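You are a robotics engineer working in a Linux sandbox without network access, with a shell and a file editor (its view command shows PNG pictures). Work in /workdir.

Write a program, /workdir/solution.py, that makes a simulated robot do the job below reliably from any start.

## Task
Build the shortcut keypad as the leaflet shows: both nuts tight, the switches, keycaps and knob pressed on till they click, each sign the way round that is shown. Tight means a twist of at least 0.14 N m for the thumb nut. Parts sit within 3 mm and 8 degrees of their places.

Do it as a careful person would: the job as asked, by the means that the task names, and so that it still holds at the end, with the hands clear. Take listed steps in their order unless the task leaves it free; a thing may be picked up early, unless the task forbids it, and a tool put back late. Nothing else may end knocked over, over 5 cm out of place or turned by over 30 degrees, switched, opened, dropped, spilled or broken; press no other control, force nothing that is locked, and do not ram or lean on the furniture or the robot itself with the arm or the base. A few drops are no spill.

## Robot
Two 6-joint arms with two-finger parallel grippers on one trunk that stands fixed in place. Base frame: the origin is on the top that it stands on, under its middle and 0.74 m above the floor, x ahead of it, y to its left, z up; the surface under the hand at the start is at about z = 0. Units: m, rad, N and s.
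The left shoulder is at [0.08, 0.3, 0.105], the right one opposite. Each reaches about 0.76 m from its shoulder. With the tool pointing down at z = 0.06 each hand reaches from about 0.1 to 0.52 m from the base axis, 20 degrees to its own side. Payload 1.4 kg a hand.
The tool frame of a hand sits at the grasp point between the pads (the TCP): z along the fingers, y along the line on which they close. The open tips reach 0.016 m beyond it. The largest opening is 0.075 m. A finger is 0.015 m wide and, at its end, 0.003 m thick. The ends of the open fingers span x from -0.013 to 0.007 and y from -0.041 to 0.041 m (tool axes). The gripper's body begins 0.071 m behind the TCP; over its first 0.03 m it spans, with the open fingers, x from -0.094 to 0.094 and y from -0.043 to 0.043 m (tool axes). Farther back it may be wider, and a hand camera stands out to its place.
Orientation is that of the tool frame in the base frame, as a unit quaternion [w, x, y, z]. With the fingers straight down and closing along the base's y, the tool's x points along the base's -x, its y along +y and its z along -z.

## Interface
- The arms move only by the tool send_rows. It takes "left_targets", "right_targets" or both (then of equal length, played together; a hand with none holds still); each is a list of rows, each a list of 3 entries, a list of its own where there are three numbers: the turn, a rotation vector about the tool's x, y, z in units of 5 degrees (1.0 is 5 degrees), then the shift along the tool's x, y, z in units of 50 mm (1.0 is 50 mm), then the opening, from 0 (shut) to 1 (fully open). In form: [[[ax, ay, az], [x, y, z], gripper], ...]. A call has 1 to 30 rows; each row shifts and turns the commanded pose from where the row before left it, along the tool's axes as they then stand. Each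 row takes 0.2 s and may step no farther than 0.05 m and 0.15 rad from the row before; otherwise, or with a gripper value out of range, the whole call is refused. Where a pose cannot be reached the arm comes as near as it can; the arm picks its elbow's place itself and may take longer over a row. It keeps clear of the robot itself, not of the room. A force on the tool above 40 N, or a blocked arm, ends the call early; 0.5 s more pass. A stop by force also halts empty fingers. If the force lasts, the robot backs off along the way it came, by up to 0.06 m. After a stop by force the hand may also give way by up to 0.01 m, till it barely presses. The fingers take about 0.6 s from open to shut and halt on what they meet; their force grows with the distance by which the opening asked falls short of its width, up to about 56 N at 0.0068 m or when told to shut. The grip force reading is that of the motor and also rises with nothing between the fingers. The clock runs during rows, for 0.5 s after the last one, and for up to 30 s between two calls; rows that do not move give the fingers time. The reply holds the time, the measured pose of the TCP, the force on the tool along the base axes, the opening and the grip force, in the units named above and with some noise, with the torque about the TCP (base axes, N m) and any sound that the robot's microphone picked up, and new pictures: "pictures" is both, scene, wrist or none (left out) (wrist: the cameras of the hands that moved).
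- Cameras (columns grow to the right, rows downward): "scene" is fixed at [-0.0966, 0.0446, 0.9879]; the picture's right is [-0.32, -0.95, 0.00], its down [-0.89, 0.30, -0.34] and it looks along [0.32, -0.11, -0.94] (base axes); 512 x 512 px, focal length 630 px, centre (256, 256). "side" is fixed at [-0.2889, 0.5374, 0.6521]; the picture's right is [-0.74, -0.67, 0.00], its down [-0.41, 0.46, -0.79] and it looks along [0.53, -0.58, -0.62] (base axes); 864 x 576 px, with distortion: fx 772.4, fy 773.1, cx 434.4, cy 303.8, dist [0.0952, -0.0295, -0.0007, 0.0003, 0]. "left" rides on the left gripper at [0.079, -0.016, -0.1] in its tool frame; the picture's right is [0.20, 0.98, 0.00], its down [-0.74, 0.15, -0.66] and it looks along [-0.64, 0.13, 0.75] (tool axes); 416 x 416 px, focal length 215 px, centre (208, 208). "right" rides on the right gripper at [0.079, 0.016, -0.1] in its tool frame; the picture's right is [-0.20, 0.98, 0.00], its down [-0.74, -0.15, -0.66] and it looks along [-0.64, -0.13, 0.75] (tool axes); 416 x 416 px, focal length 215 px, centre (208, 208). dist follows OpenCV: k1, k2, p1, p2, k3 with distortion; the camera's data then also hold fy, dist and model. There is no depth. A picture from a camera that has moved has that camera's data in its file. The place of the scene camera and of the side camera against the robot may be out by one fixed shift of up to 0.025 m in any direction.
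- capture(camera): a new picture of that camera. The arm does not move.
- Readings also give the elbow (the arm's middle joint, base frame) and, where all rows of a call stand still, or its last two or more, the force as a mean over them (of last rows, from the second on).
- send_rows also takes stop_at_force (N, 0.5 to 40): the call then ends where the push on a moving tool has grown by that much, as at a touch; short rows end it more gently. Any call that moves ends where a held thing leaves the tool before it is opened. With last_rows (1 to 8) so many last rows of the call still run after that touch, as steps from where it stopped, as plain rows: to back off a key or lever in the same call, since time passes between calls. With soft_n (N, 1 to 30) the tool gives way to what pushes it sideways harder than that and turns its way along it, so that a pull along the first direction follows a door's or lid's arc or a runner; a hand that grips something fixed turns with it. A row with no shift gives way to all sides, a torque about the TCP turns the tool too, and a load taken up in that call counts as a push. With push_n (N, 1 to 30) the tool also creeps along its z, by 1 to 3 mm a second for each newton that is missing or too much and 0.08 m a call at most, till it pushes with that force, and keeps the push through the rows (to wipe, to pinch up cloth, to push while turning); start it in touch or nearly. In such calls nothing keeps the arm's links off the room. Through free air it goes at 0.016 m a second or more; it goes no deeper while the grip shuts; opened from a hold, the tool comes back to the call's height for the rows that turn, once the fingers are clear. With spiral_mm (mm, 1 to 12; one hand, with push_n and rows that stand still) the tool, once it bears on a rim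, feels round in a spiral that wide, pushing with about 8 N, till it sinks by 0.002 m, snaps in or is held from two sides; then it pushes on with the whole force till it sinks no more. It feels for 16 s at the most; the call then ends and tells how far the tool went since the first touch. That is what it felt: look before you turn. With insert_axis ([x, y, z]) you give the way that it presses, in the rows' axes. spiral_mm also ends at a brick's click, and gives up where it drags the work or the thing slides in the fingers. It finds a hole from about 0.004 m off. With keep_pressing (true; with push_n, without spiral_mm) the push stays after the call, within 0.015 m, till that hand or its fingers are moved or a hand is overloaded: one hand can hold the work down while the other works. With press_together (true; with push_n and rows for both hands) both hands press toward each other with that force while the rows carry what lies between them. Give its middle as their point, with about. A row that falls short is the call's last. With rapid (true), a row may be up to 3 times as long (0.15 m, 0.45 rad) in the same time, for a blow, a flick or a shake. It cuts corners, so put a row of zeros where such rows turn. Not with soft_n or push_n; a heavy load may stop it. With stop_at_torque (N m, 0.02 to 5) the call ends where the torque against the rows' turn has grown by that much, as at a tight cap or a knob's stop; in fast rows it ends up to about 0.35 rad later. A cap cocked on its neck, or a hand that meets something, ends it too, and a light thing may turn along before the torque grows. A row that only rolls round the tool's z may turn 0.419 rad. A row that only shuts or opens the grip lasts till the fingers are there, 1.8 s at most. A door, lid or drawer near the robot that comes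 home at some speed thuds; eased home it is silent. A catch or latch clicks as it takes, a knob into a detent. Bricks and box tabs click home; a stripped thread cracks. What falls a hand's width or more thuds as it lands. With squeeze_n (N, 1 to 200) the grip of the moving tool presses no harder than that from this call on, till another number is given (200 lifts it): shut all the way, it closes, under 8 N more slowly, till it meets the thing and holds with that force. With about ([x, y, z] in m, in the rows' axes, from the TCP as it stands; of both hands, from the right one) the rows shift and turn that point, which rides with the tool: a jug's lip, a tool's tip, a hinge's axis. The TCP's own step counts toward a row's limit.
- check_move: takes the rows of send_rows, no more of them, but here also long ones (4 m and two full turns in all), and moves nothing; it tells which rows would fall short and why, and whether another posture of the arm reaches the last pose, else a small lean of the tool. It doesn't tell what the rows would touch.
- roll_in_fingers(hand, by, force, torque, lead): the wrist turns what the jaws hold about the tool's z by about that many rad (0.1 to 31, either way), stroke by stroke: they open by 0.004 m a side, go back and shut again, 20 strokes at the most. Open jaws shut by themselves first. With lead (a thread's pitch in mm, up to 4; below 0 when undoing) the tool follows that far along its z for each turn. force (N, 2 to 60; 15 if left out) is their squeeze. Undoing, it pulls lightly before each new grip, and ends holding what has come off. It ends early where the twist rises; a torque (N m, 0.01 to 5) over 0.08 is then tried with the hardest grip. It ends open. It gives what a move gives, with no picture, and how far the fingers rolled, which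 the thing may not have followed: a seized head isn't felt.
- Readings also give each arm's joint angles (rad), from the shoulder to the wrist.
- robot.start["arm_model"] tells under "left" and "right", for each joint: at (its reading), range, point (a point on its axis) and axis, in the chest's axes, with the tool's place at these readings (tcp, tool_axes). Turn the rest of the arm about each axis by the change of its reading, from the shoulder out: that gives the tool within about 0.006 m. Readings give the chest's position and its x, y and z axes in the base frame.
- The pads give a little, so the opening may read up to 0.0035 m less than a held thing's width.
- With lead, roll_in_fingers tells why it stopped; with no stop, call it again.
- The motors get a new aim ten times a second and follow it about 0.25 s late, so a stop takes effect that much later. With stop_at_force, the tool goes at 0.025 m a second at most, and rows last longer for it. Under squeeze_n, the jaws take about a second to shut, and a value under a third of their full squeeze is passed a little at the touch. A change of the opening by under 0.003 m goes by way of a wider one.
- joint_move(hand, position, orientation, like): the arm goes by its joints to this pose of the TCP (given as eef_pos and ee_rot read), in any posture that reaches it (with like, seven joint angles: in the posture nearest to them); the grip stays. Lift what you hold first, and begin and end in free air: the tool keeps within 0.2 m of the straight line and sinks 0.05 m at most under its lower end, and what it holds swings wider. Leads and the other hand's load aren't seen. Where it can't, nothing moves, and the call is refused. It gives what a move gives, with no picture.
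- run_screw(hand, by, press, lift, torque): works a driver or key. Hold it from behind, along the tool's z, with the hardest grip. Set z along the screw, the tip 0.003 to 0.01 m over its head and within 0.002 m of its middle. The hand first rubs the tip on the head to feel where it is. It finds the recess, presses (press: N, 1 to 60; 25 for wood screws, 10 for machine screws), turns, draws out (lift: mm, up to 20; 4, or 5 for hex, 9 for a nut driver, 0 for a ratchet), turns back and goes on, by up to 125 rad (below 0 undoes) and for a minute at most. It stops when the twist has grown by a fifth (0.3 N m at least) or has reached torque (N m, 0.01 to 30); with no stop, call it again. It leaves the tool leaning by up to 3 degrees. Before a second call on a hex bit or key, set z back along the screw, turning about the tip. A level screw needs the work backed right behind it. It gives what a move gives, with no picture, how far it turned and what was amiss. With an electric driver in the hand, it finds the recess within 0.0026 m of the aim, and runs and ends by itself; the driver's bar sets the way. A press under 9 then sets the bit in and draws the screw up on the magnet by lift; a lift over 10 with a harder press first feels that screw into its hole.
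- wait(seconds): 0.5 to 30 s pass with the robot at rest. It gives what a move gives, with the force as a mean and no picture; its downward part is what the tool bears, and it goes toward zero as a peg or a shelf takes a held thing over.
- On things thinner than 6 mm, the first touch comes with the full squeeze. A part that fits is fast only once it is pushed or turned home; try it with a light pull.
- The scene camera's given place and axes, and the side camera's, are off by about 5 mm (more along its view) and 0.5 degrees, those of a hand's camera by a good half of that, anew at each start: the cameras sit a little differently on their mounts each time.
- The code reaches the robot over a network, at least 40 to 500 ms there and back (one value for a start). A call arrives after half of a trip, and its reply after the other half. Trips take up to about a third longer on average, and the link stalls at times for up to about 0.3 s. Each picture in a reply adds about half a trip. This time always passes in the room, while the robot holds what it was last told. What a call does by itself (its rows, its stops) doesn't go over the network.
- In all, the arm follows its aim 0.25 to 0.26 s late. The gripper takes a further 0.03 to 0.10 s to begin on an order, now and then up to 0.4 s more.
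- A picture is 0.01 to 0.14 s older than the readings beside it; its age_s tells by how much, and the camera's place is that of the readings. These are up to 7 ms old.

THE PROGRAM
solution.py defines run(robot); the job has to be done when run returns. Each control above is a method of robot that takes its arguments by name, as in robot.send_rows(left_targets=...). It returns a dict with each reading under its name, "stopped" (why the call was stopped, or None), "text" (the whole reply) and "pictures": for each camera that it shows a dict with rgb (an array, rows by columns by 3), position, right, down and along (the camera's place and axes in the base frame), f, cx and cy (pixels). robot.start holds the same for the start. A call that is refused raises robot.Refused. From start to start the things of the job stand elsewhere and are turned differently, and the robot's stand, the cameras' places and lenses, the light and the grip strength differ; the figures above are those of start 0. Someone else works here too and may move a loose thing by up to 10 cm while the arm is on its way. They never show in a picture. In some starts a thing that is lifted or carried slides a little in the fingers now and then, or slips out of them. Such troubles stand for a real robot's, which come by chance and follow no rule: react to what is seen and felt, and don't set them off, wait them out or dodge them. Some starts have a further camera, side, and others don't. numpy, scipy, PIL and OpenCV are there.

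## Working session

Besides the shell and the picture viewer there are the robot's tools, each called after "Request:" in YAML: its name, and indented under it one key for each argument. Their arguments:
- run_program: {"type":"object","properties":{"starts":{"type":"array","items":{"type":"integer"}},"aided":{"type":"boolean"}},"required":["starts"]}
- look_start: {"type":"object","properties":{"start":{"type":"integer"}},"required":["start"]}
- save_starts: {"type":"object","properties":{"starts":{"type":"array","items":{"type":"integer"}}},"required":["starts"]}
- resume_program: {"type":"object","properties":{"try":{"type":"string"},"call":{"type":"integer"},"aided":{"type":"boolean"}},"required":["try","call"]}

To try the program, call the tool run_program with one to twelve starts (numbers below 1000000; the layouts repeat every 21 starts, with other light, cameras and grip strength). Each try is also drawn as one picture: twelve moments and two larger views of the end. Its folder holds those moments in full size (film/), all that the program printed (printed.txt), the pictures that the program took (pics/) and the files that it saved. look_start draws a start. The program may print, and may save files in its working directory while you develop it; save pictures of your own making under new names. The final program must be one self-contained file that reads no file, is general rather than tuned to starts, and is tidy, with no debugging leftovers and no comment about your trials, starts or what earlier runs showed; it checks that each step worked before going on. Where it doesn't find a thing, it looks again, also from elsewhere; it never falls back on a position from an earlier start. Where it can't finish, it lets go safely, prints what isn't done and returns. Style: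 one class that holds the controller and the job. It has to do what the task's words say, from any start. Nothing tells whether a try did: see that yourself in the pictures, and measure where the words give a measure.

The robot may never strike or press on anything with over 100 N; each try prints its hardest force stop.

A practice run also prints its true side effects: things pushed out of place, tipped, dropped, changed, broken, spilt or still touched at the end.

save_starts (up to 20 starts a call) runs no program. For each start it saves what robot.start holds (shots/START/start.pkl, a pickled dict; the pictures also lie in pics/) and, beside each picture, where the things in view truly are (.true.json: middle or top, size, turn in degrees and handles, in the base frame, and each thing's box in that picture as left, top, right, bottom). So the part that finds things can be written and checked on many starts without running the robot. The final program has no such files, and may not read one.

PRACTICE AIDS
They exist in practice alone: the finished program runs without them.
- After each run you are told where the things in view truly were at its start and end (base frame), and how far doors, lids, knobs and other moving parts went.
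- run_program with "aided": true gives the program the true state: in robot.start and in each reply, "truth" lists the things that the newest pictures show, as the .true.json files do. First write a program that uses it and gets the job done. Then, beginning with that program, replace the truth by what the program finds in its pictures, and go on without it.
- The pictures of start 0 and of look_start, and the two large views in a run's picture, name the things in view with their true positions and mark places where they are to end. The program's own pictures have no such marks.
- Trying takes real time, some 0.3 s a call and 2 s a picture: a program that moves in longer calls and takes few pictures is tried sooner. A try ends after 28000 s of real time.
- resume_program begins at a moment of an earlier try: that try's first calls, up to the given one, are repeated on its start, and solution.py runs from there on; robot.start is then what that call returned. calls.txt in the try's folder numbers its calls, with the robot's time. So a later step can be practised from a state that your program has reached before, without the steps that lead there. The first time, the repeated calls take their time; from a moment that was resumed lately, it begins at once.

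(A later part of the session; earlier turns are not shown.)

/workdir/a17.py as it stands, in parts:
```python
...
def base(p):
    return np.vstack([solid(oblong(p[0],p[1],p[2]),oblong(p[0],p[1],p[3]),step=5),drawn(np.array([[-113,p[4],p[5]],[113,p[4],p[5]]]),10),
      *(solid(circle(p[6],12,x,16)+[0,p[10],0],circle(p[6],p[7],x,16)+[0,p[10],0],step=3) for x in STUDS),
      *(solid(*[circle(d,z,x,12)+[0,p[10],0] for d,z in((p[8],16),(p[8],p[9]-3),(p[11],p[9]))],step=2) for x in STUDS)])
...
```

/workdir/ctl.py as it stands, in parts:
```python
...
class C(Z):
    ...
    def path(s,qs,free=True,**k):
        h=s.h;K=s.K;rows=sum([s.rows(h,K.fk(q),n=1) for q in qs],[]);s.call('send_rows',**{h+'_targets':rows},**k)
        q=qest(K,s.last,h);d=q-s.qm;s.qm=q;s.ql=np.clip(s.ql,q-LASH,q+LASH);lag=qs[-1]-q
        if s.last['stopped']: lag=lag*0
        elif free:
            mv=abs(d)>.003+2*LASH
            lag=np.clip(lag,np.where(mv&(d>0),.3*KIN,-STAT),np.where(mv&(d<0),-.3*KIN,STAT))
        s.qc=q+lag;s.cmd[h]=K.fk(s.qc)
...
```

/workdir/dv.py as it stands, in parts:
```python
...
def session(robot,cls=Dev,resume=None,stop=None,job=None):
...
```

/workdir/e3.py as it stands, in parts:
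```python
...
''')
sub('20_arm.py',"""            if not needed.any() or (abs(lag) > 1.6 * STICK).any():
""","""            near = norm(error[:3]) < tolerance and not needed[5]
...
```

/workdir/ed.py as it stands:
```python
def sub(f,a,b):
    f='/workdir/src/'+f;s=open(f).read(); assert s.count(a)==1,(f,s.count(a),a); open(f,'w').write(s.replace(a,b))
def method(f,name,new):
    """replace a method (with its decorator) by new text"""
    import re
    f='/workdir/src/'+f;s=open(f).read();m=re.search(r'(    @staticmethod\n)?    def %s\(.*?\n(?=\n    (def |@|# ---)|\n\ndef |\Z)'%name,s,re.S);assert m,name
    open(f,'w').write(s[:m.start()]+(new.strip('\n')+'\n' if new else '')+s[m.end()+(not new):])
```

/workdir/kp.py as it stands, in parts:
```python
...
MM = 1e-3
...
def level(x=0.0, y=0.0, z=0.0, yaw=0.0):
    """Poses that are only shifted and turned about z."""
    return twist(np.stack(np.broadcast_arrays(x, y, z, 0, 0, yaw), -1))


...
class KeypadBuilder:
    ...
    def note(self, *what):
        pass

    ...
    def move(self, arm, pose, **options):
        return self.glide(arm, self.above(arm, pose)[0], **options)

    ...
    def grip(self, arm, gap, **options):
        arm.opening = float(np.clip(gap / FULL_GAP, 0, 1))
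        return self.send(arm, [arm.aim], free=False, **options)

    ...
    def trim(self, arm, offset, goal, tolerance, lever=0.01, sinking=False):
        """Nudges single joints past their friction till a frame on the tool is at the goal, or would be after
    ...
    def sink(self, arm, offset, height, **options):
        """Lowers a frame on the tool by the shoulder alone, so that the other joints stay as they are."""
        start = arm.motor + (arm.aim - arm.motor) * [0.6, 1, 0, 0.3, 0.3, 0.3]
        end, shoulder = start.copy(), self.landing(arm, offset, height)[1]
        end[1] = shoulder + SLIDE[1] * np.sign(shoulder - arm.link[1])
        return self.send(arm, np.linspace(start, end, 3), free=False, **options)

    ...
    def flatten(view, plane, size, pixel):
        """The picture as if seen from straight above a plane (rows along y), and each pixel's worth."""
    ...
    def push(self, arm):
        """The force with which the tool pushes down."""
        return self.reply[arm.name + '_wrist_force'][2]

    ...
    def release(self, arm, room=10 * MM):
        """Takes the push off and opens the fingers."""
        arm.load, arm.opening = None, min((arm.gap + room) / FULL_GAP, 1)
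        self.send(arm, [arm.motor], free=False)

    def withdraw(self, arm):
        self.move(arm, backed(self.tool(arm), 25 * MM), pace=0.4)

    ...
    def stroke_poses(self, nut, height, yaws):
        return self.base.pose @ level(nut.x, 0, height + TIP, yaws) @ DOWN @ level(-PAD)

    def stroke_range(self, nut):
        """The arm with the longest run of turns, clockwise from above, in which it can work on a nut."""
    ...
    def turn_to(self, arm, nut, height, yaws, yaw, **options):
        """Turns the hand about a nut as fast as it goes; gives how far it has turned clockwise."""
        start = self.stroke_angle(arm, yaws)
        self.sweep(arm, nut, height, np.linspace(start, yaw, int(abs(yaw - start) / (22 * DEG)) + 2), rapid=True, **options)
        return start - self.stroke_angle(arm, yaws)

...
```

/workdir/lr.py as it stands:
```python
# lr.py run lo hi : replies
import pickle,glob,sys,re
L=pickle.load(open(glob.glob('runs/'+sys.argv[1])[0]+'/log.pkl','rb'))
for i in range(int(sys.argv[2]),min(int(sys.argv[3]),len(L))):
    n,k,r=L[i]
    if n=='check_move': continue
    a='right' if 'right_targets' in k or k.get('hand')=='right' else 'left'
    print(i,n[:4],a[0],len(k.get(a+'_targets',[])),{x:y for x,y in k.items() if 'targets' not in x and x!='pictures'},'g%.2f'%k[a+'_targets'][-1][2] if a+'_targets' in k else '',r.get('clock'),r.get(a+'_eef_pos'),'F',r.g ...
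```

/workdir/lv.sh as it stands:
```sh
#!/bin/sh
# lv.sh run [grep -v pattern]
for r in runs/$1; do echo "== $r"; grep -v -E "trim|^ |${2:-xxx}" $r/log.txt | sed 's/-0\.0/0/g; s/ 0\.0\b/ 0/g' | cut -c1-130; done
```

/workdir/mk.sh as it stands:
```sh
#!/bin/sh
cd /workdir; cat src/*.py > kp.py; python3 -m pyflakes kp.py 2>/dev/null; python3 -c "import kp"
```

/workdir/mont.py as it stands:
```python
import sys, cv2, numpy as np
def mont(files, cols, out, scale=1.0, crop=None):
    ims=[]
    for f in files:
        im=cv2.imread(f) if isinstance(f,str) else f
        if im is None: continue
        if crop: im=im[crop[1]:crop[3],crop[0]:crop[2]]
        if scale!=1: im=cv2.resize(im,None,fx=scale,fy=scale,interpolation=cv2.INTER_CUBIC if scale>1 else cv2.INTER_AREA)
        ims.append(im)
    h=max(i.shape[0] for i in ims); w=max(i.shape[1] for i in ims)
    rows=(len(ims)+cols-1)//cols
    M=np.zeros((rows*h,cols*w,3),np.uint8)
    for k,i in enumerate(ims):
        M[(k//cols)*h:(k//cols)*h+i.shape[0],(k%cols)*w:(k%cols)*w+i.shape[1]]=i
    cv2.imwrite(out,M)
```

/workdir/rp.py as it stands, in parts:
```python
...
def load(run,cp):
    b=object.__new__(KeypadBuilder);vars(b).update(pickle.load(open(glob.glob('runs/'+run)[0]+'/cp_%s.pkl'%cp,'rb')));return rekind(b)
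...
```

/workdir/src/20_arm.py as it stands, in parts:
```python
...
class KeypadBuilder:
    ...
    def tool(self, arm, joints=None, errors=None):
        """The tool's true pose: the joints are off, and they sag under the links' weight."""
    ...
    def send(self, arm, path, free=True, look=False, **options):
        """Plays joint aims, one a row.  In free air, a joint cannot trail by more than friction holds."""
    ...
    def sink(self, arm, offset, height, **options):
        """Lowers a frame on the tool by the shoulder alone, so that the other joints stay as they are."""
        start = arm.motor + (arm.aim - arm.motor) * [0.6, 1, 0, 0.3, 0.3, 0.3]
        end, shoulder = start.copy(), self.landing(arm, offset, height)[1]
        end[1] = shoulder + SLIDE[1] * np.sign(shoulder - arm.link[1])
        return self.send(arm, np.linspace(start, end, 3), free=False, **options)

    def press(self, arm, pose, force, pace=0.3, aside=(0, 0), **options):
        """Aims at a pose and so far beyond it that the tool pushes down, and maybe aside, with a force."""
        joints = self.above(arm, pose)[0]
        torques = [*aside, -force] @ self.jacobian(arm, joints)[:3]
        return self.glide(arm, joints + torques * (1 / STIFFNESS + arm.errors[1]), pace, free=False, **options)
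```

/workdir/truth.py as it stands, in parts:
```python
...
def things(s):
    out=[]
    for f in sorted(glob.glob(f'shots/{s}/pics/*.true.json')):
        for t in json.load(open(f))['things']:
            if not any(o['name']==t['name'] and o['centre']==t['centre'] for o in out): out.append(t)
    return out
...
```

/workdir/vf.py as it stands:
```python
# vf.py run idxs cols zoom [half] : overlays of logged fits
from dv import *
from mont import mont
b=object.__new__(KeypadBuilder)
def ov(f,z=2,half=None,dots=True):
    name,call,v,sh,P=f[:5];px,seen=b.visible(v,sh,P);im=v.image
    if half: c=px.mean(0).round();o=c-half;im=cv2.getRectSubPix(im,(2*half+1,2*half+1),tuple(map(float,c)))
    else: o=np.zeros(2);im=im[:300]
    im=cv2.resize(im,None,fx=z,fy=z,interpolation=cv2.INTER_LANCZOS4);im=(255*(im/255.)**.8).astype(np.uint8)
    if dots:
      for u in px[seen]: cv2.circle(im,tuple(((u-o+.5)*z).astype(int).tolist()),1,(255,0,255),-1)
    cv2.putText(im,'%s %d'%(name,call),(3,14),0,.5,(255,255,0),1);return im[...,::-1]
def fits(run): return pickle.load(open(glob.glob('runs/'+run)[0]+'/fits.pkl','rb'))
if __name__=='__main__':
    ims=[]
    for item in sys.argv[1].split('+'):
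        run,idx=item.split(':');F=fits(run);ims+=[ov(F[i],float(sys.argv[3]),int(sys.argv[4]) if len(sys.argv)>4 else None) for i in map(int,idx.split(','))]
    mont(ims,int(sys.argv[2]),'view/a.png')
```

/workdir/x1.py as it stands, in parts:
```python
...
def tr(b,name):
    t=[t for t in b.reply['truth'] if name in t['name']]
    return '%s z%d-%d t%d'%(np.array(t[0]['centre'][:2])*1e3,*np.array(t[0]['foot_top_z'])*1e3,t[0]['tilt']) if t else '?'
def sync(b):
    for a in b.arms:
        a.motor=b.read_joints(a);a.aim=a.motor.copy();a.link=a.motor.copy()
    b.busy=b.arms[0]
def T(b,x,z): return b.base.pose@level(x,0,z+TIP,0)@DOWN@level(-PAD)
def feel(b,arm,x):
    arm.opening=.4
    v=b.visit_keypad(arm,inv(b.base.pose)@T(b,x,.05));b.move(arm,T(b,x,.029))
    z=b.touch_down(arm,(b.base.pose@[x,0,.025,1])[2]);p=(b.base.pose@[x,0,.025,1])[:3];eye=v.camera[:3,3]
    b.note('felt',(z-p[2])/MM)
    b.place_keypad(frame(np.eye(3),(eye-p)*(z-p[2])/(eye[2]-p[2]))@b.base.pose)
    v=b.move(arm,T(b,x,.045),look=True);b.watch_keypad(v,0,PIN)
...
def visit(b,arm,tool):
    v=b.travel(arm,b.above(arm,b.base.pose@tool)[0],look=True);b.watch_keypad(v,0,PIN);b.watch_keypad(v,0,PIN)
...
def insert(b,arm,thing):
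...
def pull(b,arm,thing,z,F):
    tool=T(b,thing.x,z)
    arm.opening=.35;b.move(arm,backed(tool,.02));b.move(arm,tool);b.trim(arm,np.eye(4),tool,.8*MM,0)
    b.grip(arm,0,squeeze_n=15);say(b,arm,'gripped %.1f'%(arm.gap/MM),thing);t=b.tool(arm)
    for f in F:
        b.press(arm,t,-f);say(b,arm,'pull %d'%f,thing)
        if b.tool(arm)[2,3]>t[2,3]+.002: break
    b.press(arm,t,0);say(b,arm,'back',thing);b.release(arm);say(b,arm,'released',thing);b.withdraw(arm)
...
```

Request:
resume_program:
  try: "043_start68"
  call: 398
  aided: true

```text
start 68: the program ran to its end; ended at 722 s after 54 calls; force stops 1, the hardest at 40 N; side effects: none; picture: runs/048_start68/film.png
truly, at the start (base frame, m): keypad base middle [0.226, 0.323, 0.019], turned -85.0 degrees; circuit board middle [0.166, 0.101, 0.009], turned -148.0 degrees; switch plate middle [0.44, 0.339, 0.012], turned -89.0 degrees; thumb nut middle [0.312, 0.394, 0.007], turned -63.0 degrees; thumb nut middle [0.329, 0.445, 0.007], turned 32.0 degrees; red key switch middle [0.363, 0.407, 0.008], turned 175.0 degrees; blue key switch middle [0.269, 0.542, 0.008], turned 44.0 degrees; yellow key switch middle [0.028, 0.488, 0.008], turned 165.0 degrees; green key switch middle [0.416, 0.571, 0.008], turned -122.0 degrees; brown key switch middle [0.143, 0.243, 0.008], turned 34.0 degrees; teal keycap middle [0.381, 0.151, 0.006], turned -118.0 degrees; orange keycap middle [0.413, 0.023, 0.006], turned 80.0 degrees; purple keycap middle [0.302, 0.027, 0.006], turned -105.0 degrees; pink keycap middle [0.11, 0.376, 0.006], turned 3.0 degrees; cream keycap middle [0.435, 0.146, 0.006], turned -101.0 degrees; knurled knob middle [0.336, 0.145, 0.009], turned -81.0 degrees
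truly, at the end (base frame, m): keypad base middle [0.227, 0.323, 0.019], turned -83.0 degrees; circuit board middle [0.234, 0.324, 0.027], turned -83.0 degrees; switch plate middle [0.234, 0.324, 0.023], turned -83.0 degrees; thumb nut middle [0.207, 0.17, 0.01], turned -169.0 degrees; thumb nut middle [0.222, 0.418, 0.032], turned 2.0 degrees; red key switch middle [0.227, 0.384, 0.027], turned 97.0 degrees; blue key switch middle [0.269, 0.542, 0.008], turned 44.0 degrees; yellow key switch middle [0.028, 0.488, 0.008], turned 165.0 degrees; green key switch middle [0.416, 0.571, 0.008], turned -122.0 degrees; brown key switch middle [0.143, 0.243, 0.008], turned 34.0 degrees; teal keycap middle [0.381, 0.151, 0.006], turned -118.0 degrees; orange keycap middle [0.413, 0.023, 0.006], turned 80.0 degrees; purple keycap middle [0.302, 0.027, 0.006], turned -105.0 degrees; pink keycap middle [0.11, 0.376, 0.006], turned 3.0 degrees; cream keycap middle [0.435, 0.146, 0.006], turned -101.0 degrees; knurled knob middle [0.336, 0.145, 0.009], turned -81.0 degrees
EXC Mishap('the left arm was stopped: stopped in row 3 (left hand): the force on the tool passed its limit at 40 N (the readings are from after the stop); the commanded pose is now the measured one')
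cpu 5
```

```bash
cd /workdir; ./lv.sh '048*' 'keypad|load|before|confirm' | cut -d' ' -f1,3-
```

```text
==
223 table 25.4 25.6 8.4
223 felt 0.22
226 plan red switch left True 5.1 0.00 2 [223.6 383.5]
234 table -0.13 1.1 3.9
235 height [-0.4 -0.9 -2.8] -1.0
236 height [0.5 -0.7 -1.4] -1.4
237 gap 15.0 [-1.4 0.6 19.0]
245 hover [0.3 1.8 9.2 5.9 6.6 0.5] 0.30 [] [227. 386.] z28-46 t7
246 touch [-1.7 1.9 4.9 5.8 8.7 0.3] 5.9 [] [226. 386.] z24-42 t8
247 slide [1.1 -2.2 2.3 5.4 6.2 0.1] 2.2 [] [228. 383.] z22-40 t7
248 upright [0.9 -1.4 1.1 -0.6 0.1 0.1] 1.2 [] [227. 384.] z21-37 t2
249 released [3.9 -0.9 1.3 -0.5 -0.4 -0.2] 1.9 [] [227. 384.] z21-37 t0
250 left [5.3 -0.7 24.8 -0.6 -0.3 -0.4] 0.20 [] [227. 384.] z21-37 t0
259 TEST -60.0 ['snap'] ['snap', 'pop'] [227. 384.] z20-35 t0
263 table 24.7 25.3 9.2
263 felt 0.60
266 plan blue switch left True 5.3 0.00 2 [234.9 288.2]
Traceback recent call last):
kp.Mishap: left arm was stopped: stopped in row 3 (left hand): the force on the tool passed its limit at 40 N (the readings ar
```

```bash
cd /workdir; tail -22 runs/048*/log.txt | grep -v '^ ' | cut -c1-140 | head -12; python3 lr.py '048*' 44 56 | cut -c1-170 | sed "s/{'rapid': False}//"; python3 - <<'E'
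import pickle,glob,numpy as np
L=pickle.load(open(glob.glob('/workdir/runs/048*')[0]+'/log.pkl','rb'))
for n,k,r in L[-3:]: print(np.round([[*a,*s] for a,s,g in k.get('left_targets',[])][:4],2),r['left_joint angles'])
E
```

```text
272 720s   trim [0.8 -0.3 -0.0 -1.3] [2.4 0.0 -1.3 0.0 0.0 0.0] [3.8 2.6 -4.8 -5.2 0.1 0.8]
Traceback (most recent call last):
kp.Mishap: the left arm was stopped: stopped in row 3 (left hand): the force on the tool passed its limit at 40 N (the readings are from aft
44 send l 3 {} g0.40 711.3 [0.2362, 0.2902, 0.0412] F [-1.1, -1.7, 9.2] T [-0.06, -0.14, -0.02] 0.03 0.0  
45 send l 2  g0.40 712.4 [0.2375, 0.2893, 0.0596] F [0.9, 0.7, -1.0] T [-0.03, 0.0, -0.04] 0.0299 0.0  
49 send l 14 {} g0.41 717.0 [0.268, 0.5429, 0.0564] F [0.2, 0.2, 0.2] T [-0.03, 0.0, -0.01] 0.0299 0.0  
51 send l 1  g0.41 718.3 [0.269, 0.5412, 0.0363] F [-0.5, -0.9, -0.5] T [0.0, 0.01, 0.01] 0.0299 0.1  
52 send l 1  g0.41 719.3 [0.2703, 0.5428, 0.0273] F [0.3, 0.1, 1.5] T [0.0, 0.05, 0.0] 0.0299 0.1  
53 send l 1 {} g0.41 720.2 [0.2709, 0.5439, 0.0282] F [-0.3, -1.8, 0.1] T [0.01, 0.02, 0.02] 0.0299 0.0  
54 send l 3 {} g0.41 721.8 [0.2687, 0.542, 0.0178] F [0.2, -1.2, 1.9] T [0.05, -0.04, -0.04] 0.0299 0.1  stopped in row 3 (left hand): the force on the tool passed its li
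[[-0.04  0.01  0.    0.01  0.02  0.2 ]] [-0.717, 0.253, 0.0, 1.936, 0.958, 1.574, -1.546]
[[-0.2  -0.01  0.01 -0.    0.1  -0.13]] [-0.717, 0.253, 0.0, 1.932, 0.96, 1.574, -1.546]
[[ 0.1   0.   -0.01  0.01 -0.05  0.02]
 [ 0.43  0.01  0.    0.   -0.06  0.22]
 [ 0.43  0.01  0.    0.   -0.06  0.22]] [-0.717, 0.291, 0.0, 1.93, 0.962, 1.576, -1.546]
```

```bash
cd /workdir; python3 - <<'E'
from ed import *
sub('20_arm.py','''        return self.send(arm, np.linspace(start, end, 3), free=False, **options)''','''        count = int(abs(height - (self.tool(arm) @ offset)[2, 3]) / (3.5 * MM)) + 2
        return self.send(arm, np.linspace(start, end, count), free=False, **options)''')
sub('20_arm.py','def press(self, arm, pose, force, pace=0.3,','def press(self, arm, pose, force, pace=0.12,')
E
./mk.sh
```

```text
(no output)
```

Request:
resume_program:
  try: "043_start68"
  call: 398
  aided: true

```text
start 68: the program ran to its end; ended at 852 s after 153 calls; force stops 0; side effects: kp nut1 is still touched; picture: runs/049_start68/film.png
truly, at the start (base frame, m): keypad base middle [0.226, 0.323, 0.019], turned -85.0 degrees; circuit board middle [0.166, 0.101, 0.009], turned -148.0 degrees; switch plate middle [0.44, 0.339, 0.012], turned -89.0 degrees; thumb nut middle [0.312, 0.394, 0.007], turned -63.0 degrees; thumb nut middle [0.329, 0.445, 0.007], turned 32.0 degrees; red key switch middle [0.363, 0.407, 0.008], turned 175.0 degrees; blue key switch middle [0.269, 0.542, 0.008], turned 44.0 degrees; yellow key switch middle [0.028, 0.488, 0.008], turned 165.0 degrees; green key switch middle [0.416, 0.571, 0.008], turned -122.0 degrees; brown key switch middle [0.143, 0.243, 0.008], turned 34.0 degrees; teal keycap middle [0.381, 0.151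, 0.006], turned -118.0 degrees; orange keycap middle [0.413, 0.023, 0.006], turned 80.0 degrees; purple keycap middle [0.302, 0.027, 0.006], turned -105.0 degrees; pink keycap middle [0.11, 0.376, 0.006], turned 3.0 degrees; cream keycap middle [0.435, 0.146, 0.006], turned -101.0 degrees; knurled knob middle [0.336, 0.145, 0.009], turned -81.0 degrees
truly, at the end (base frame, m): keypad base middle [0.227, 0.323, 0.019], turned -83.0 degrees; circuit board middle [0.234, 0.325, 0.027], turned -83.0 degrees; switch plate middle [0.234, 0.324, 0.023], turned -83.0 degrees; thumb nut middle [0.207, 0.17, 0.01], turned -169.0 degrees; thumb nut middle [0.223, 0.419, 0.032], turned 51.0 degrees; red key switch middle [0.228, 0.384, 0.027], turned 97.0 degrees; blue key switch middle [0.238, 0.288, 0.027], turned 7.0 degrees; yellow key switch middle [0.028, 0.488, 0.008], turned 165.0 degrees; green key switch middle [0.416, 0.571, 0.008], turned -122.0 degrees; brown key switch middle [0.143, 0.243, 0.008], turned 34.0 degrees; purple keycap middle [0.302, 0.027, 0.006], turned -105.0 degrees; pink keycap middle [0.11, 0.376, 0.006], turned 3.0 degrees; cream keycap middle [0.435, 0.146, 0.006], turned -101.0 degrees; knurled knob middle [0.336, 0.145, 0.009], turned -81.0 degrees; amplifier chassis middle [0.31, -0.42, 0.054], turned -90.0 degrees; brass nut middle [0.225, -0.205, 0.007], turned -90.0 degrees
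EXC Refused('row 1 steps farther than a row can; nothing moved')
cpu 7
```

```bash
cd /workdir; ./lv.sh '049*' 'keypad|load|before|confirm' | cut -d' ' -f1,3-
```

```text
==
223 table 25.3 25.5 9.2
223 felt 0.17
226 plan red switch left True 5.1 0.00 2 [223.3 383.2]
236 table -0.20 1.3 6.0
237 height [0.2 0.3 -2.6] 0.30
238 height [0.1 0.4 -2.6] -0.30
239 height [0.0 0.4 -2.6] -0.40
240 height [0.0 0.4 -2.5] 0.00
241 gap 14.6 [-1.0 -0.7 17.9]
246 hover [0 1.7 8.6 6.0 7.1 0.3] 0.00 [] [227. 385.] z27-46 t7
247 touch [-1.9 1.4 4.8 5.9 8.7 0.3] 4.5 [] [226. 384.] z23-42 t9
248 slide [1.6 -1.7 3.7 5.5 6.3 0.1] 2.7 [] [228. 383.] z23-41 t7
249 upright [1.3 -1.2 2.2 0 0.1 0.2] 2.5 [] [227. 384.] z22-38 t2
250 released [3.4 -0.7 2.2 -0.1 -0.2 0.2] 2.3 [] [227. 384.] z21-37 t0
251 left [3.5 -0.2 24.9 -0.3 -0.2 0] -1.1 [] [227. 384.] z21-37 t0
258 TEST -60.0 ['snap'] ['snap', 'pop'] [227. 384.] z20-35 t0
262 table 24.4 27.4 11.8
262 felt 3.0
265 plan blue switch left True 5.3 0.00 2 [234.9 289.8]
275 table 0.18 2.8 8.6
276 height [-0.9 -5.2 -3.7] -0.20
277 height [-1.2 -5.9 -3.0] -0.70
278 height [-1.2 -6.1 -2.4] 0.20
279 height [-1.0 -6.3 -2.5] -0.10
280 gap 14.9 [2.1 5.0 17.8]
286 hover [1.3 -0.2 12.2 6.6 6.5 -0.4] 0.20 [] [240. 287.] z29-48 t9
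287 touch [-1.1 1.1 5.2 7.9 8.6 -0.5] 4.6 [] [238. 288.] z22-41 t11
288 slide [1.5 -1.4 4.3 6.3 6.2 -0.4] 1.9 [] [239. 287.] z22-41 t9
289 upright [1.0 -0.7 2.4 0.6 -0.1 -0.1] 1.4 [] [238. 288.] z21-37 t2
290 released [2.3 -0.3 2.8 0.8 -0.5 0.1] 0.90 [] [238. 288.] z20-35 t0
291 left [4.9 -1.7 26.8 0.6 -0.8 0.1] -0.70 [] [238. 288.] z20-35 t0
303 TEST 36.0 [] [] [238. 288.] z20-35 t0
311 NUT 18 [-35.0 -19.0 -17.0] [19.0] []
317 TEST -60.0 ['snap'] ['snap', 'pop'] [227. 384.] z20-35 t0
324 NUT 12 [-10.0 -13.0] [20.0] []
333 TEST -60.0 ['snap'] ['snap', 'pop'] [227. 384.] z20-35 t0
340 NUT 12 [-13.0 -8.0] [30.0] []
347 TEST -60.0 ['snap'] ['snap', 'pop'] [227. 384.] z20-35 t0
357 NUT 30 [-9.0 -7.0 -4.0 -4.0 -4.0] [60.0] []
365 TEST -60.0 ['snap'] ['snap', 'pop'] [228. 384.] z20-35 t0
370 short ['row 2 (row 2: joint 6 at its end (1 is at the shoulder); short by 0.003 m and 0.052 rad)']
371 short ['row 1 (row 1: joint 6 at its end (1 is at the shoulder); short by 0.002 m and 0.122 rad)']
Traceback recent call last):
Refused: 1 steps farther than a row can; nothing moved
```

```bash
cd /workdir; python3 - <<'E'
import pickle,glob,numpy as np
for run in ['043_start64','043_start65','043_start68']:
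  L=pickle.load(open('runs/'+run+'/log.pkl','rb'))
  cps=[(int(l.split()[0]),' '.join(l.split()[3:])) for l in open('runs/'+run+'/log.txt') if 'checkpoint' in l]
  known={}
  for (a,n),(c,_) in zip(cps,cps[1:]):
    for r in L[:c+1]:
        for t in r[2].get('truth') or []: known[t['name']]=t
    if 'switch' in n:
        t=known[n.replace(' ',' key ')];print(run,n,(t['yaw']-known['keypad base']['yaw'])%360,t['foot_top_z'],t['tilt'],[r[2]['heard'] for r in L[a:c+1] if r[2].get('heard')])
E
ls runs | head -40 | tr '\n' ' '; cat runs/029*/printed.txt | cut -c1-200 | tail -30
```

```text
043_start64 red switch 89.0 [0.02, 0.035] 0 ['snap', 'pop']
043_start64 blue switch 90.0 [0.02, 0.035] 0 ['snap', 'pop']
043_start64 yellow switch 269.0 [0.02, 0.035] 0 ['snap', 'pop']
043_start64 green switch 90.0 [0.021, 0.036] 0 []
043_start64 brown switch 359.0 [0.02, 0.035] 0 ['snap', 'pop']
043_start65 red switch 271.0 [0.02, 0.04] 23 []
043_start65 blue switch 180.0 [0.02, 0.035] 0 ['snap']
043_start65 yellow switch 179.0 [0.021, 0.036] 0 []
043_start65 green switch 90.0 [0.021, 0.036] 0 []
043_start65 brown switch 180.0 [0.02, 0.035] 0 ['snap', 'pop', 'snap']
043_start68 red switch 180.0 [0.021, 0.036] 0 []
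043_start68 blue switch 90.0 [0.02, 0.035] 0 ['snap', 'pop']
043_start68 yellow switch 180.0 [0.021, 0.036] 0 []
043_start68 green switch 270.0 [0.025, 0.041] 0 []
043_start68 brown switch 180.0 [0.021, 0.036] 0 []
003_start0 004_start0 004_start21 005_start0 006_start0 007_start0 008_start0 009_start0 010_start0 010_start3 011_start0 012_start0 013_start0 014_start0 015_start0 016_start0 017_start0 018_start0 019_start0 020_start0 021_start0 021_start5 022_start0 022_start5 022_start9 023_start0 024_start0 025_start0 026_start0 027_start0 028_start0 029_start0 030_start0 030_start21 031_start2 031_start4 032_start0 033_start0 034_start0 035_start42 grip 82 [-265.6  141.    22.9] [  0.2  -0.3 107.1] [-0.6, -0.3, 1.4] -0.06 0.0146 None []
inhand [ -1.2  -0.8 -15. ]
inhand [ -1.1  -0.4 -14.8]
inhand [ -1.4  -0.9 -14.5]
(0, 0) n97 | [ 0.1 -0.2 45.8] 1N  | [ 0.1 -0.3 43. ] 1N  (array([0.21 , 0.017, 0.029]), -92.0)
press n100 [211.7  16.7  41.2] lag [ -1.   1. -12.] F[0.9, -1.5, 8.3] g14.6 snap [([0.21, 0.017, 0.028], -92.0)]
ease n102 [211.3  17.1  42.3] lag [ 0.  1. -1.] F[-0.2, -0.1, -0.3] g14.6  [([0.21, 0.017, 0.028], -92.0)]
open n104 [211.2  17.3  42.1] lag [-0.  0. -1.] F[0.1, 0.5, 0.1] g26.4  [([0.21, 0.017, 0.028], -92.0)]
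up n106 [209.6  20.2  64.1] lag [ 2. -3.  7.] F[0.3, 0.9, -1.1] g26.4  [([0.21, 0.017, 0.028], -92.0)]
touch n112 [209.8  16.   51.6] lag [-1.  1. -4.] F[-0.1, -0.3, 0.2] g0.1  [([0.21, 0.017, 0.028], -92.0)]
press n114 [210.7  13.8  49.7] lag [ -2.   3. -12.] F[-0.4, -0.9, 3.5] g0.1  [([0.21, 0.017, 0.028], -92.0)]
press n116 [210.7  14.   49.2] lag [ -2.   3. -21.] F[-0.3, -0.7, 12.3] g0.1  [([0.21, 0.017, 0.028], -92.0)]
ease n118 [210.3  15.1  50. ] lag [-1.  2. -4.] F[-1.0, 1.5, -0.3] g0.1  [([0.21, 0.017, 0.028], -92.0)]
ease n120 [209.8  15.7  63.2] lag [-1.  1.  1.] F[0.2, 1.1, -0.8] g0.1  [([0.21, 0.017, 0.028], -92.0)]
```

```bash
cd /workdir; for r in 023 024 025 026 027 028; do echo == $r; grep -n -E "snap|pop" -B1 -A1 runs/$r*/printed.txt | cut -c1-170 | head -24; done
```

```text
== 023
6-inhand [ -0.6   1.7 -13.3]
7:(0, 3) n260 | [ 0.6 -0.1 50.4] -1N snap | [ 0.6  0.  49.8] 5N  | [ 0.7 -0.  49.4] 11N  (array([0.21 , 0.017, 0.037]), -2.0)
== 024
== 025
1:0 n227 [211.5  23.6  40.6] lag [ 0.  0. -0.] F[-0.1, -0.4, 0.3] g15.1 snap [([0.21, 0.017, 0.028], -93.0)]
2-press n229 [211.4  23.3  40.1] lag [-0.  0. -6.] F[-0.7, -1.7, 4.9] g15.1  [([0.21, 0.017, 0.028], -92.0)]
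--
6-ease n237 [211.3  23.8  40. ] lag [-0. -0. -3.] F[-1.1, 0.1, 0.2] g15.0  [([0.21, 0.017, 0.028], -92.0)]
7:open n239 [213.1  23.2  40.1] lag [ 0. -1. -4.] F[0.2, 0.2, 1.9] g25.8 pop [([0.21, 0.017, 0.027], -92.0)]
8-up n241 [211.8  25.6  60.6] lag [ 1. -3.  6.] F[0.3, -0.3, -0.7] g25.8  [([0.21, 0.017, 0.027], -92.0)]
--
14-cap n271 [211.3  11.9  52.5] lag [-1. -0. -7.] F[0.3, -0.3, 1.8] g17.5  [([0.211, 0.013, 0.04], -2.0)] [([0.21, 0.017, 0.027], -92.0)]
15:cap n273 [211.2  12.1  52.2] lag [ -1.  -1. -12.] F[0.2, 0.4, 6.9] g17.5 snap [([0.211, 0.013, 0.04], -2.0)] [([0.21, 0.017, 0.028], -92.0)]
16-cap n275 [211.3  12.   50.8] lag [ -1.  -0. -16.] F[0.0, -0.9, 8.4] g17.5  [([0.211, 0.013, 0.04], -2.0)] [([0.21, 0.017, 0.028], -92.0)]
--
18-ease n279 [211.2  10.4  48.6] lag [ -1.   1. -13.] F[-0.2, -0.7, 7.2] g17.5  [([0.211, 0.011, 0.039], -2.0)] [([0.21, 0.017, 0.028], -92.0)]
19:ease n281 [211.4  10.1  49.1] lag [-2.  1. -6.] F[-1.1, 1.0, 0.3] g17.5 pop [([0.211, 0.01, 0.039], -2.0)] [([0.21, 0.017, 0.027], -92.0)]
20-ease n283 [209.9  13.1  52.2] lag [-0. -2. -2.] F[0.9, 0.8, -0.3] g17.5  [([0.21, 0.013, 0.042], -2.0)] [([0.21, 0.017, 0.027], -92.0)]
== 026
1-touch n255 [210.2  16.8  51.8] lag [-0.  1. -5.] F[-0.2, 0.8, 0.1] g0.0  [([0.21, 0.017, 0.027], -92.0)]
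2:press n257 [210.6  15.8  49.5] lag [ -1.   2. -10.] F[0.5, -1.5, 6.5] g0.0 snap [([0.21, 0.017, 0.027], -92.0)]
3-press n259 [210.6  15.7  49. ] lag [ -1.   2. -16.] F[0.3, -1.4, 10.6] g0.0  [([0.21, 0.017, 0.027], -92.0)]
--
12-ease n277 [210.8  16.7  48.7] lag [ -1.   1. -16.] F[-0.8, 1.6, 8.1] g0.0  [([0.21, 0.017, 0.027], -92.0)]
13:ease n279 [209.7  19.   51.6] lag [ 0. -2. -5.] F[-0.3, 0.6, 0.0] g0.0 pop [([0.21, 0.017, 0.027], -92.0)]
14-ease n281 [209.3  18.8  60.8] lag [ 0. -1.  0.] F[-1.1, 1.6, -0.4] g0.0  [([0.21, 0.017, 0.027], -92.0)]
== 027
== 028
```

```bash
cd /workdir; cat > a27.py <<'E'
from vf import *
ims=[]
for run,lo,hi in (('043_start64',807,1200),('043_start65',380,700),('043_start68',314,500),('049_start68',0,270)):
    F=[f for f in fits(run) if f[0]=='keypad' and lo<f[1]<hi];tot={20:0,25:0};W={20:0,25:0}
    for f in F:
        v=f[2];v.image=v.image.astype(np.float32)
        for z in (20,25):
            im,w=b.flatten(v,f[4].astype(float)@level(0,0,z*MM),(1400,300),.1*MM);w=w**2
            tot[z]=tot[z]+im*w[...,None];W[z]=W[z]+w
    im=(tot[20]/(W[20][...,None]+1e-9)).clip(0,255);im=(255*(im/255)**.7).astype(np.uint8).copy()
    for x in SLOTS:
        c=(int(699.5+x*10),150);cv2.line(im,(c[0]-30,c[1]),(c[0]+30,c[1]),(255,0,255),1);cv2.line(im,(c[0],c[1]-30),(c[0],c[1]+30),(255,0,255),1)
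    cv2.putText(im,run+' %d'%len(F),(3,14),0,.5,(255,255,0),1);ims.append(im[40:260,:,::-1])
cv2.imwrite('view/a.png',np.vstack(ims))
E
python3 a27.py
```

```text
(no output)
```

View /workdir/view/a.png

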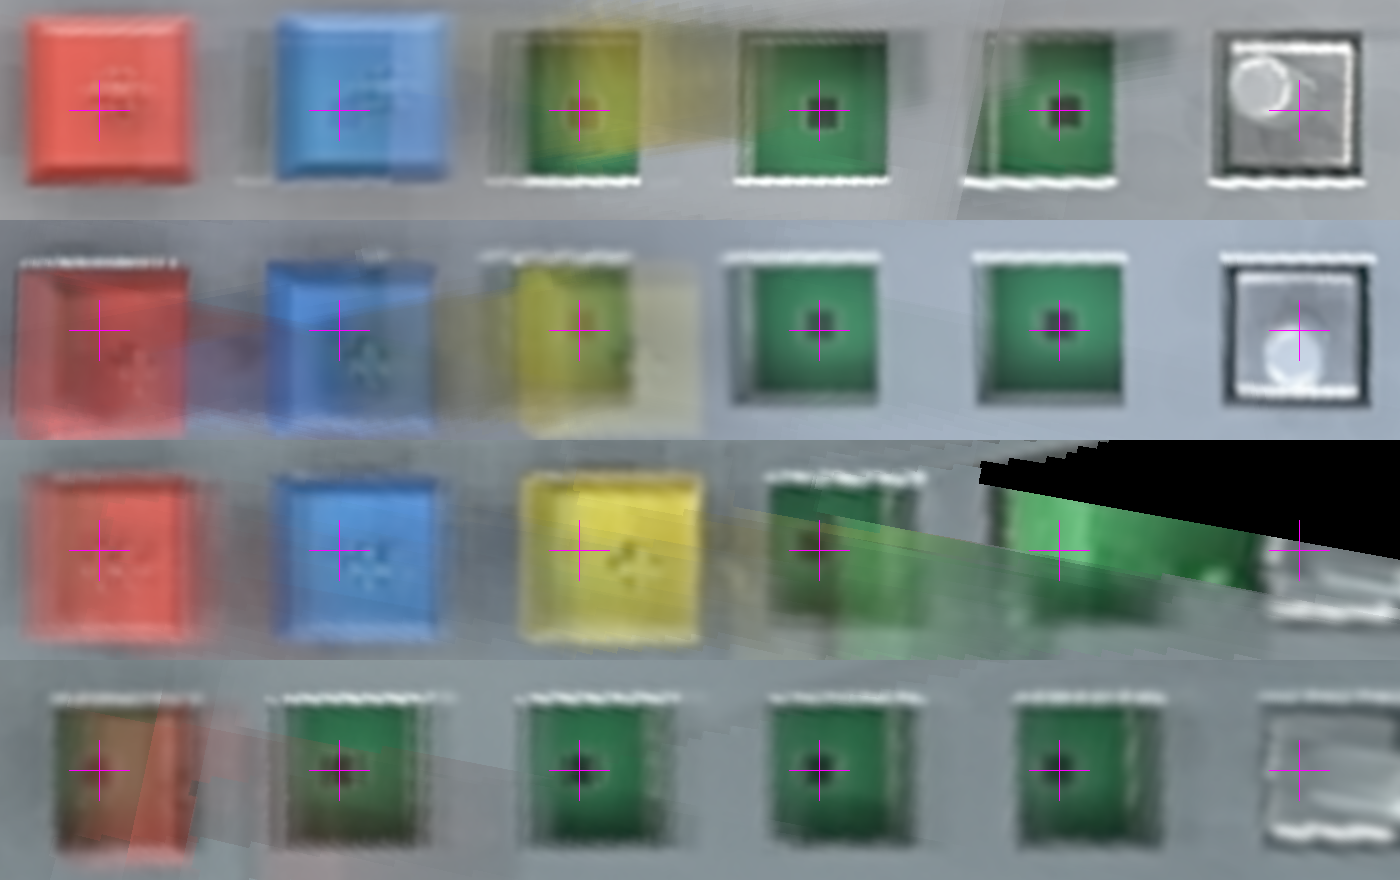

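```bash
cd /workdir; cat >> x1.py <<'E'
def test(b,arm,thing,f=5,top=.035,hold=0):
    arm.opening=0
    visit(b,arm,inv(b.base.pose)@T(b,thing.x,top+.013))
    b.move(arm,T(b,thing.x,top+.004));b.trim(arm,np.eye(4),T(b,thing.x,top+.004),1*MM,0)
    b.sink(arm,np.eye(4),T(b,thing.x,top-.003)[2,3]);a=[list(b.sounds),b.push(arm)];b.sounds=[]
    for g in sorted({5,min(f,12),f}):
        b.press(arm,T(b,thing.x,top-.001),g);a+=[list(b.sounds),b.push(arm)];b.sounds=[]
    if hold: b.send(arm,[arm.aim]*25,free=False)
    b.move(arm,T(b,thing.x,top+.012),pace=.12);b.note('TEST',thing.name,f,*a,'off',b.sounds,tr(b,thing.name.split()[0]));b.sounds=[]
def unscrew(b,nut,n):
    arm,yaws=b.stroke_range(nut);arm.opening=.45
    visit(b,arm,inv(b.base.pose)@b.stroke_poses(nut,.055,yaws.mean()));b.move(arm,b.stroke_poses(nut,.03,yaws.mean()))
    for i in range(n):
        b.turn_to(arm,nut,.03,yaws,yaws[-1]);b.grip(arm,0,squeeze_n=40);b.turn_to(arm,nut,.03,yaws,yaws[0],free=False);b.release(arm,12*MM)
    b.withdraw(arm);b.note('NUT',n,[t['foot_top_z'][0]*1e3 for t in b.reply['truth'] if t['name']=='thumb nut' and t['centre'][2]>.02],b.sounds);b.sounds=[]
E
cat > solution.py <<'E'
import sys;sys.path.insert(0,'/workdir')
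from x1 import *
def job(b):
    sync(b);arm=b.arms[0];red,blue,green,teal,nut=[b.things[i] for i in (5,6,8,10,3)]
    feel(b,arm,red.x);insert(b,arm,red);test(b,arm,red,28,hold=1)
    insert(b,arm,blue);test(b,arm,blue)
    insert(b,arm,green);test(b,arm,green)
    try:
        insert(b,arm,teal);test(b,arm,teal,15,.043);test(b,arm,teal,15,.043)
        pull(b,arm,teal,.036,[3,5,7,10,13,16,20]);test(b,arm,teal,15,.043)
    except Exception as e: b.note('ERR',repr(e))
    unscrew(b,nut,1);test(b,arm,blue)
    unscrew(b,nut,3);test(b,arm,blue);test(b,arm,green)
def run(robot): session(robot,resume=('043_start68','second_nut'),job=job)
E
```

```text
(no output)
```

Request:
resume_program:
  try: "043_start68"
  call: 398
  aided: true

```text
start 68: the program ran to its end; ended at 996 s after 231 calls; force stops 0; side effects: none; picture: runs/050_start68/film.png
truly, at the start (base frame, m): keypad base middle [0.226, 0.323, 0.019], turned -85.0 degrees; circuit board middle [0.166, 0.101, 0.009], turned -148.0 degrees; switch plate middle [0.44, 0.339, 0.012], turned -89.0 degrees; thumb nut middle [0.312, 0.394, 0.007], turned -63.0 degrees; thumb nut middle [0.329, 0.445, 0.007], turned 32.0 degrees; red key switch middle [0.363, 0.407, 0.008], turned 175.0 degrees; blue key switch middle [0.269, 0.542, 0.008], turned 44.0 degrees; yellow key switch middle [0.028, 0.488, 0.008], turned 165.0 degrees; green key switch middle [0.416, 0.571, 0.008], turned -122.0 degrees; brown key switch middle [0.143, 0.243, 0.008], turned 34.0 degrees; teal keycap middle [0.381, 0.151, 0.006], turned -118.0 degrees; orange keycap middle [0.413, 0.023, 0.006], turned 80.0 degrees; purple keycap middle [0.302, 0.027, 0.006], turned -105.0 degrees; pink keycap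 middle [0.11, 0.376, 0.006], turned 3.0 degrees; cream keycap middle [0.435, 0.146, 0.006], turned -101.0 degrees; knurled knob middle [0.336, 0.145, 0.009], turned -81.0 degrees
truly, at the end (base frame, m): keypad base middle [0.227, 0.323, 0.019], turned -83.0 degrees; circuit board middle [0.234, 0.324, 0.027], turned -83.0 degrees; switch plate middle [0.234, 0.324, 0.023], turned -83.0 degrees; thumb nut middle [0.207, 0.17, 0.01], turned -169.0 degrees; thumb nut middle [0.222, 0.418, 0.033], turned -180.0 degrees; red key switch middle [0.227, 0.384, 0.027], turned 97.0 degrees; blue key switch middle [0.23, 0.36, 0.028], turned 7.0 degrees; yellow key switch middle [0.028, 0.488, 0.008], turned 165.0 degrees; green key switch middle [0.235, 0.312, 0.028], turned -173.0 degrees; brown key switch middle [0.143, 0.243, 0.008], turned 34.0 degrees; teal keycap middle [0.227, 0.384, 0.037], turned -84.0 degrees; orange keycap middle [0.413, 0.023, 0.006], turned 80.0 degrees; purple keycap middle [0.302, 0.027, 0.006], turned -105.0 degrees; pink keycap middle [0.11, 0.376, 0.006], turned 3.0 degrees; cream keycap middle [0.435, 0.146, 0.006], turned -101.0 degrees; knurled knob middle [0.336, 0.145, 0.009], turned -81.0 degrees
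cpu 12
```

```bash
cd /workdir; ./lv.sh '050*' 'keypad|load|before|confirm|height|plan' | cut -d' ' -f1,3-
```

```text
==
223 table 25.2 26.8 12.4
223 felt 1.6
234 table -0.22 1.1 3.9
239 gap 15.1 [-2.1 0.2 18.2]
244 hover [1.0 1.8 9.8 6.0 6.1 0.5] -0.50 [] [228. 385.] z30-48 t7
245 touch [-1.6 0.6 3.5 6.1 8.5 0.6] 3.9 [] [226. 384.] z23-42 t9
246 slide [1.8 -2.4 2.9 6.0 6.3 0] 2.3 [] [228. 382.] z23-41 t8
247 upright [1.5 -1.8 2.2 -0.1 0.1 0] 0.80 [] [227. 383.] z23-39 t2
248 released [1.1 -2.2 2.0 0 0.1 0.3] 0.10 [] [227. 384.] z21-37 t0
249 left [-0.7 -3.2 24.8 -0.1 0.4 0.2] -1.1 [] [227. 384.] z21-37 t0
259 TEST red switch 28 [] 1.7 [] 4.3 ['snap'] 11.2 [] 24.5 off ['pop'] [227. 383.] z20-35 t0
269 table 0.26 2.5 6.7
274 gap 14.3 [2.0 2.2 17.4]
287 hover [-0.9 2.0 6.4 7.0 7.3 -1.0] 0.80 [] [229. 361.] z23-42 t9
288 touch [-1.0 2.9 5.9 7.5 8.5 -1.1] 8.0 [] [229. 361.] z23-42 t10
289 slide [1.5 -1.2 4.9 6.1 6.5 -0.4] 2.1 [] [231. 359.] z23-41 t8
290 upright [1.0 -0.8 3.0 -0.2 -0.1 -0.4] 2.4 [] [230. 360.] z21-37 t2
291 released [3.6 0 3.2 -0.2 -0.7 -0.3] 0.00 [] [230. 360.] z21-37 t0
292 left [3.4 0.3 27.5 -0.1 -0.4 -0.4] -1.0 [] [230. 360.] z21-37 t0
303 TEST blue switch 5 ['snap'] 4.4 [] 8.9 off ['pop'] [230. 360.] z20-35 t0
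314 table 0.05 1.9 3.9
316 gap 14.7 [2.5 -8.0 20.7]
324 hover [2.9 0.2 14.1 6.1 6.4 1.0] 0.70 [] [239. 312.] z32-51 t9
325 touch [-2.0 2.3 5.2 7.8 10.5 0.9] 4.4 [] [235. 313.] z23-43 t13
326 slide [1.5 -1.8 1.7 6.2 6.4 0.2] 1.9 [] [236. 311.] z20-39 t10
327 upright [0.8 -1.1 2.0 0.5 0.2 0] 0.20 [] [235. 312.] z22-38 t2
328 released [0 -0.3 0.7 0.9 0.8 0] 0.40 [] [235. 312.] z21-37 t0
329 left [0.3 -0.3 23.4 1.0 1.1 0] -0.60 [] [235. 312.] z21-37 t0
336 TEST green switch 5 ['snap'] 3.9 [] 4.6 off ['pop'] [235. 312.] z20-35 t0
349 table 0.15 0.91 4.6
354 gap 17.6 [-1.3 2.9 15.0]
362 hover [-0.1 2.2 10.5 0.2 0.3 -0.3] 0.20 [] [229. 384.] z41-52 t1
363 touch [0.3 -0.4 1.2 -2.7 0 -0.5] 0.90 ['snap'] [227. 383.] z32-43 t2
364 released [0.1 -0.2 1.4 -2.7 0 -0.5] -0.20 [] [227. 383.] z32-43 t0
365 left [0.3 -0.6 24.4 -2.8 0 -0.3] -0.10 [] [227. 383.] z32-43 t0
373 TEST teal keycap 15 [] 5.1 [] 5.7 [] 14.6 [] 15.7 off [] [227. 383.] z32-43 t0
381 TEST teal keycap 15 [] 7.3 [] 6.6 [] 16.8 [] 17.3 off [] [227. 383.] z32-43 t0
385 gripped 17.1 [-0.1 -0.2 35.9] 0.20 [] [227. 383.] z32-43 t0
386 pull 3 [-1.2 0 36.2] 0.50 [] [227. 384.] z32-43 t0
387 pull 5 [-1.4 0.4 38.0] -1.3 [] [227. 384.] z33-45 t1
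388 back [-0.7 -0.1 36.9] 2.0 [] [227. 384.] z33-44 t0
389 released [-0.7 0 37.0] -0.70 [] [227. 384.] z33-44 t0
399 TEST teal keycap 15 [] 4.7 [] 4.3 [] 13.0 [] 16.0 off [] [227. 383.] z32-43 t0
400 window left 28 10.5
408 NUT 1 [25.0] []
415 TEST blue switch 5 ['snap'] 5.1 [] 5.7 off [] [230. 360.] z20-35 t0
416 window left 28 10.5
432 NUT 3 [26.0] []
444 TEST blue switch 5 [] 4.5 [] 4.9 off [] [230. 360.] z20-35 t0
450 TEST green switch 5 ['snap'] 8.3 [] 10.2 off [] [235. 312.] z20-35 t0
```

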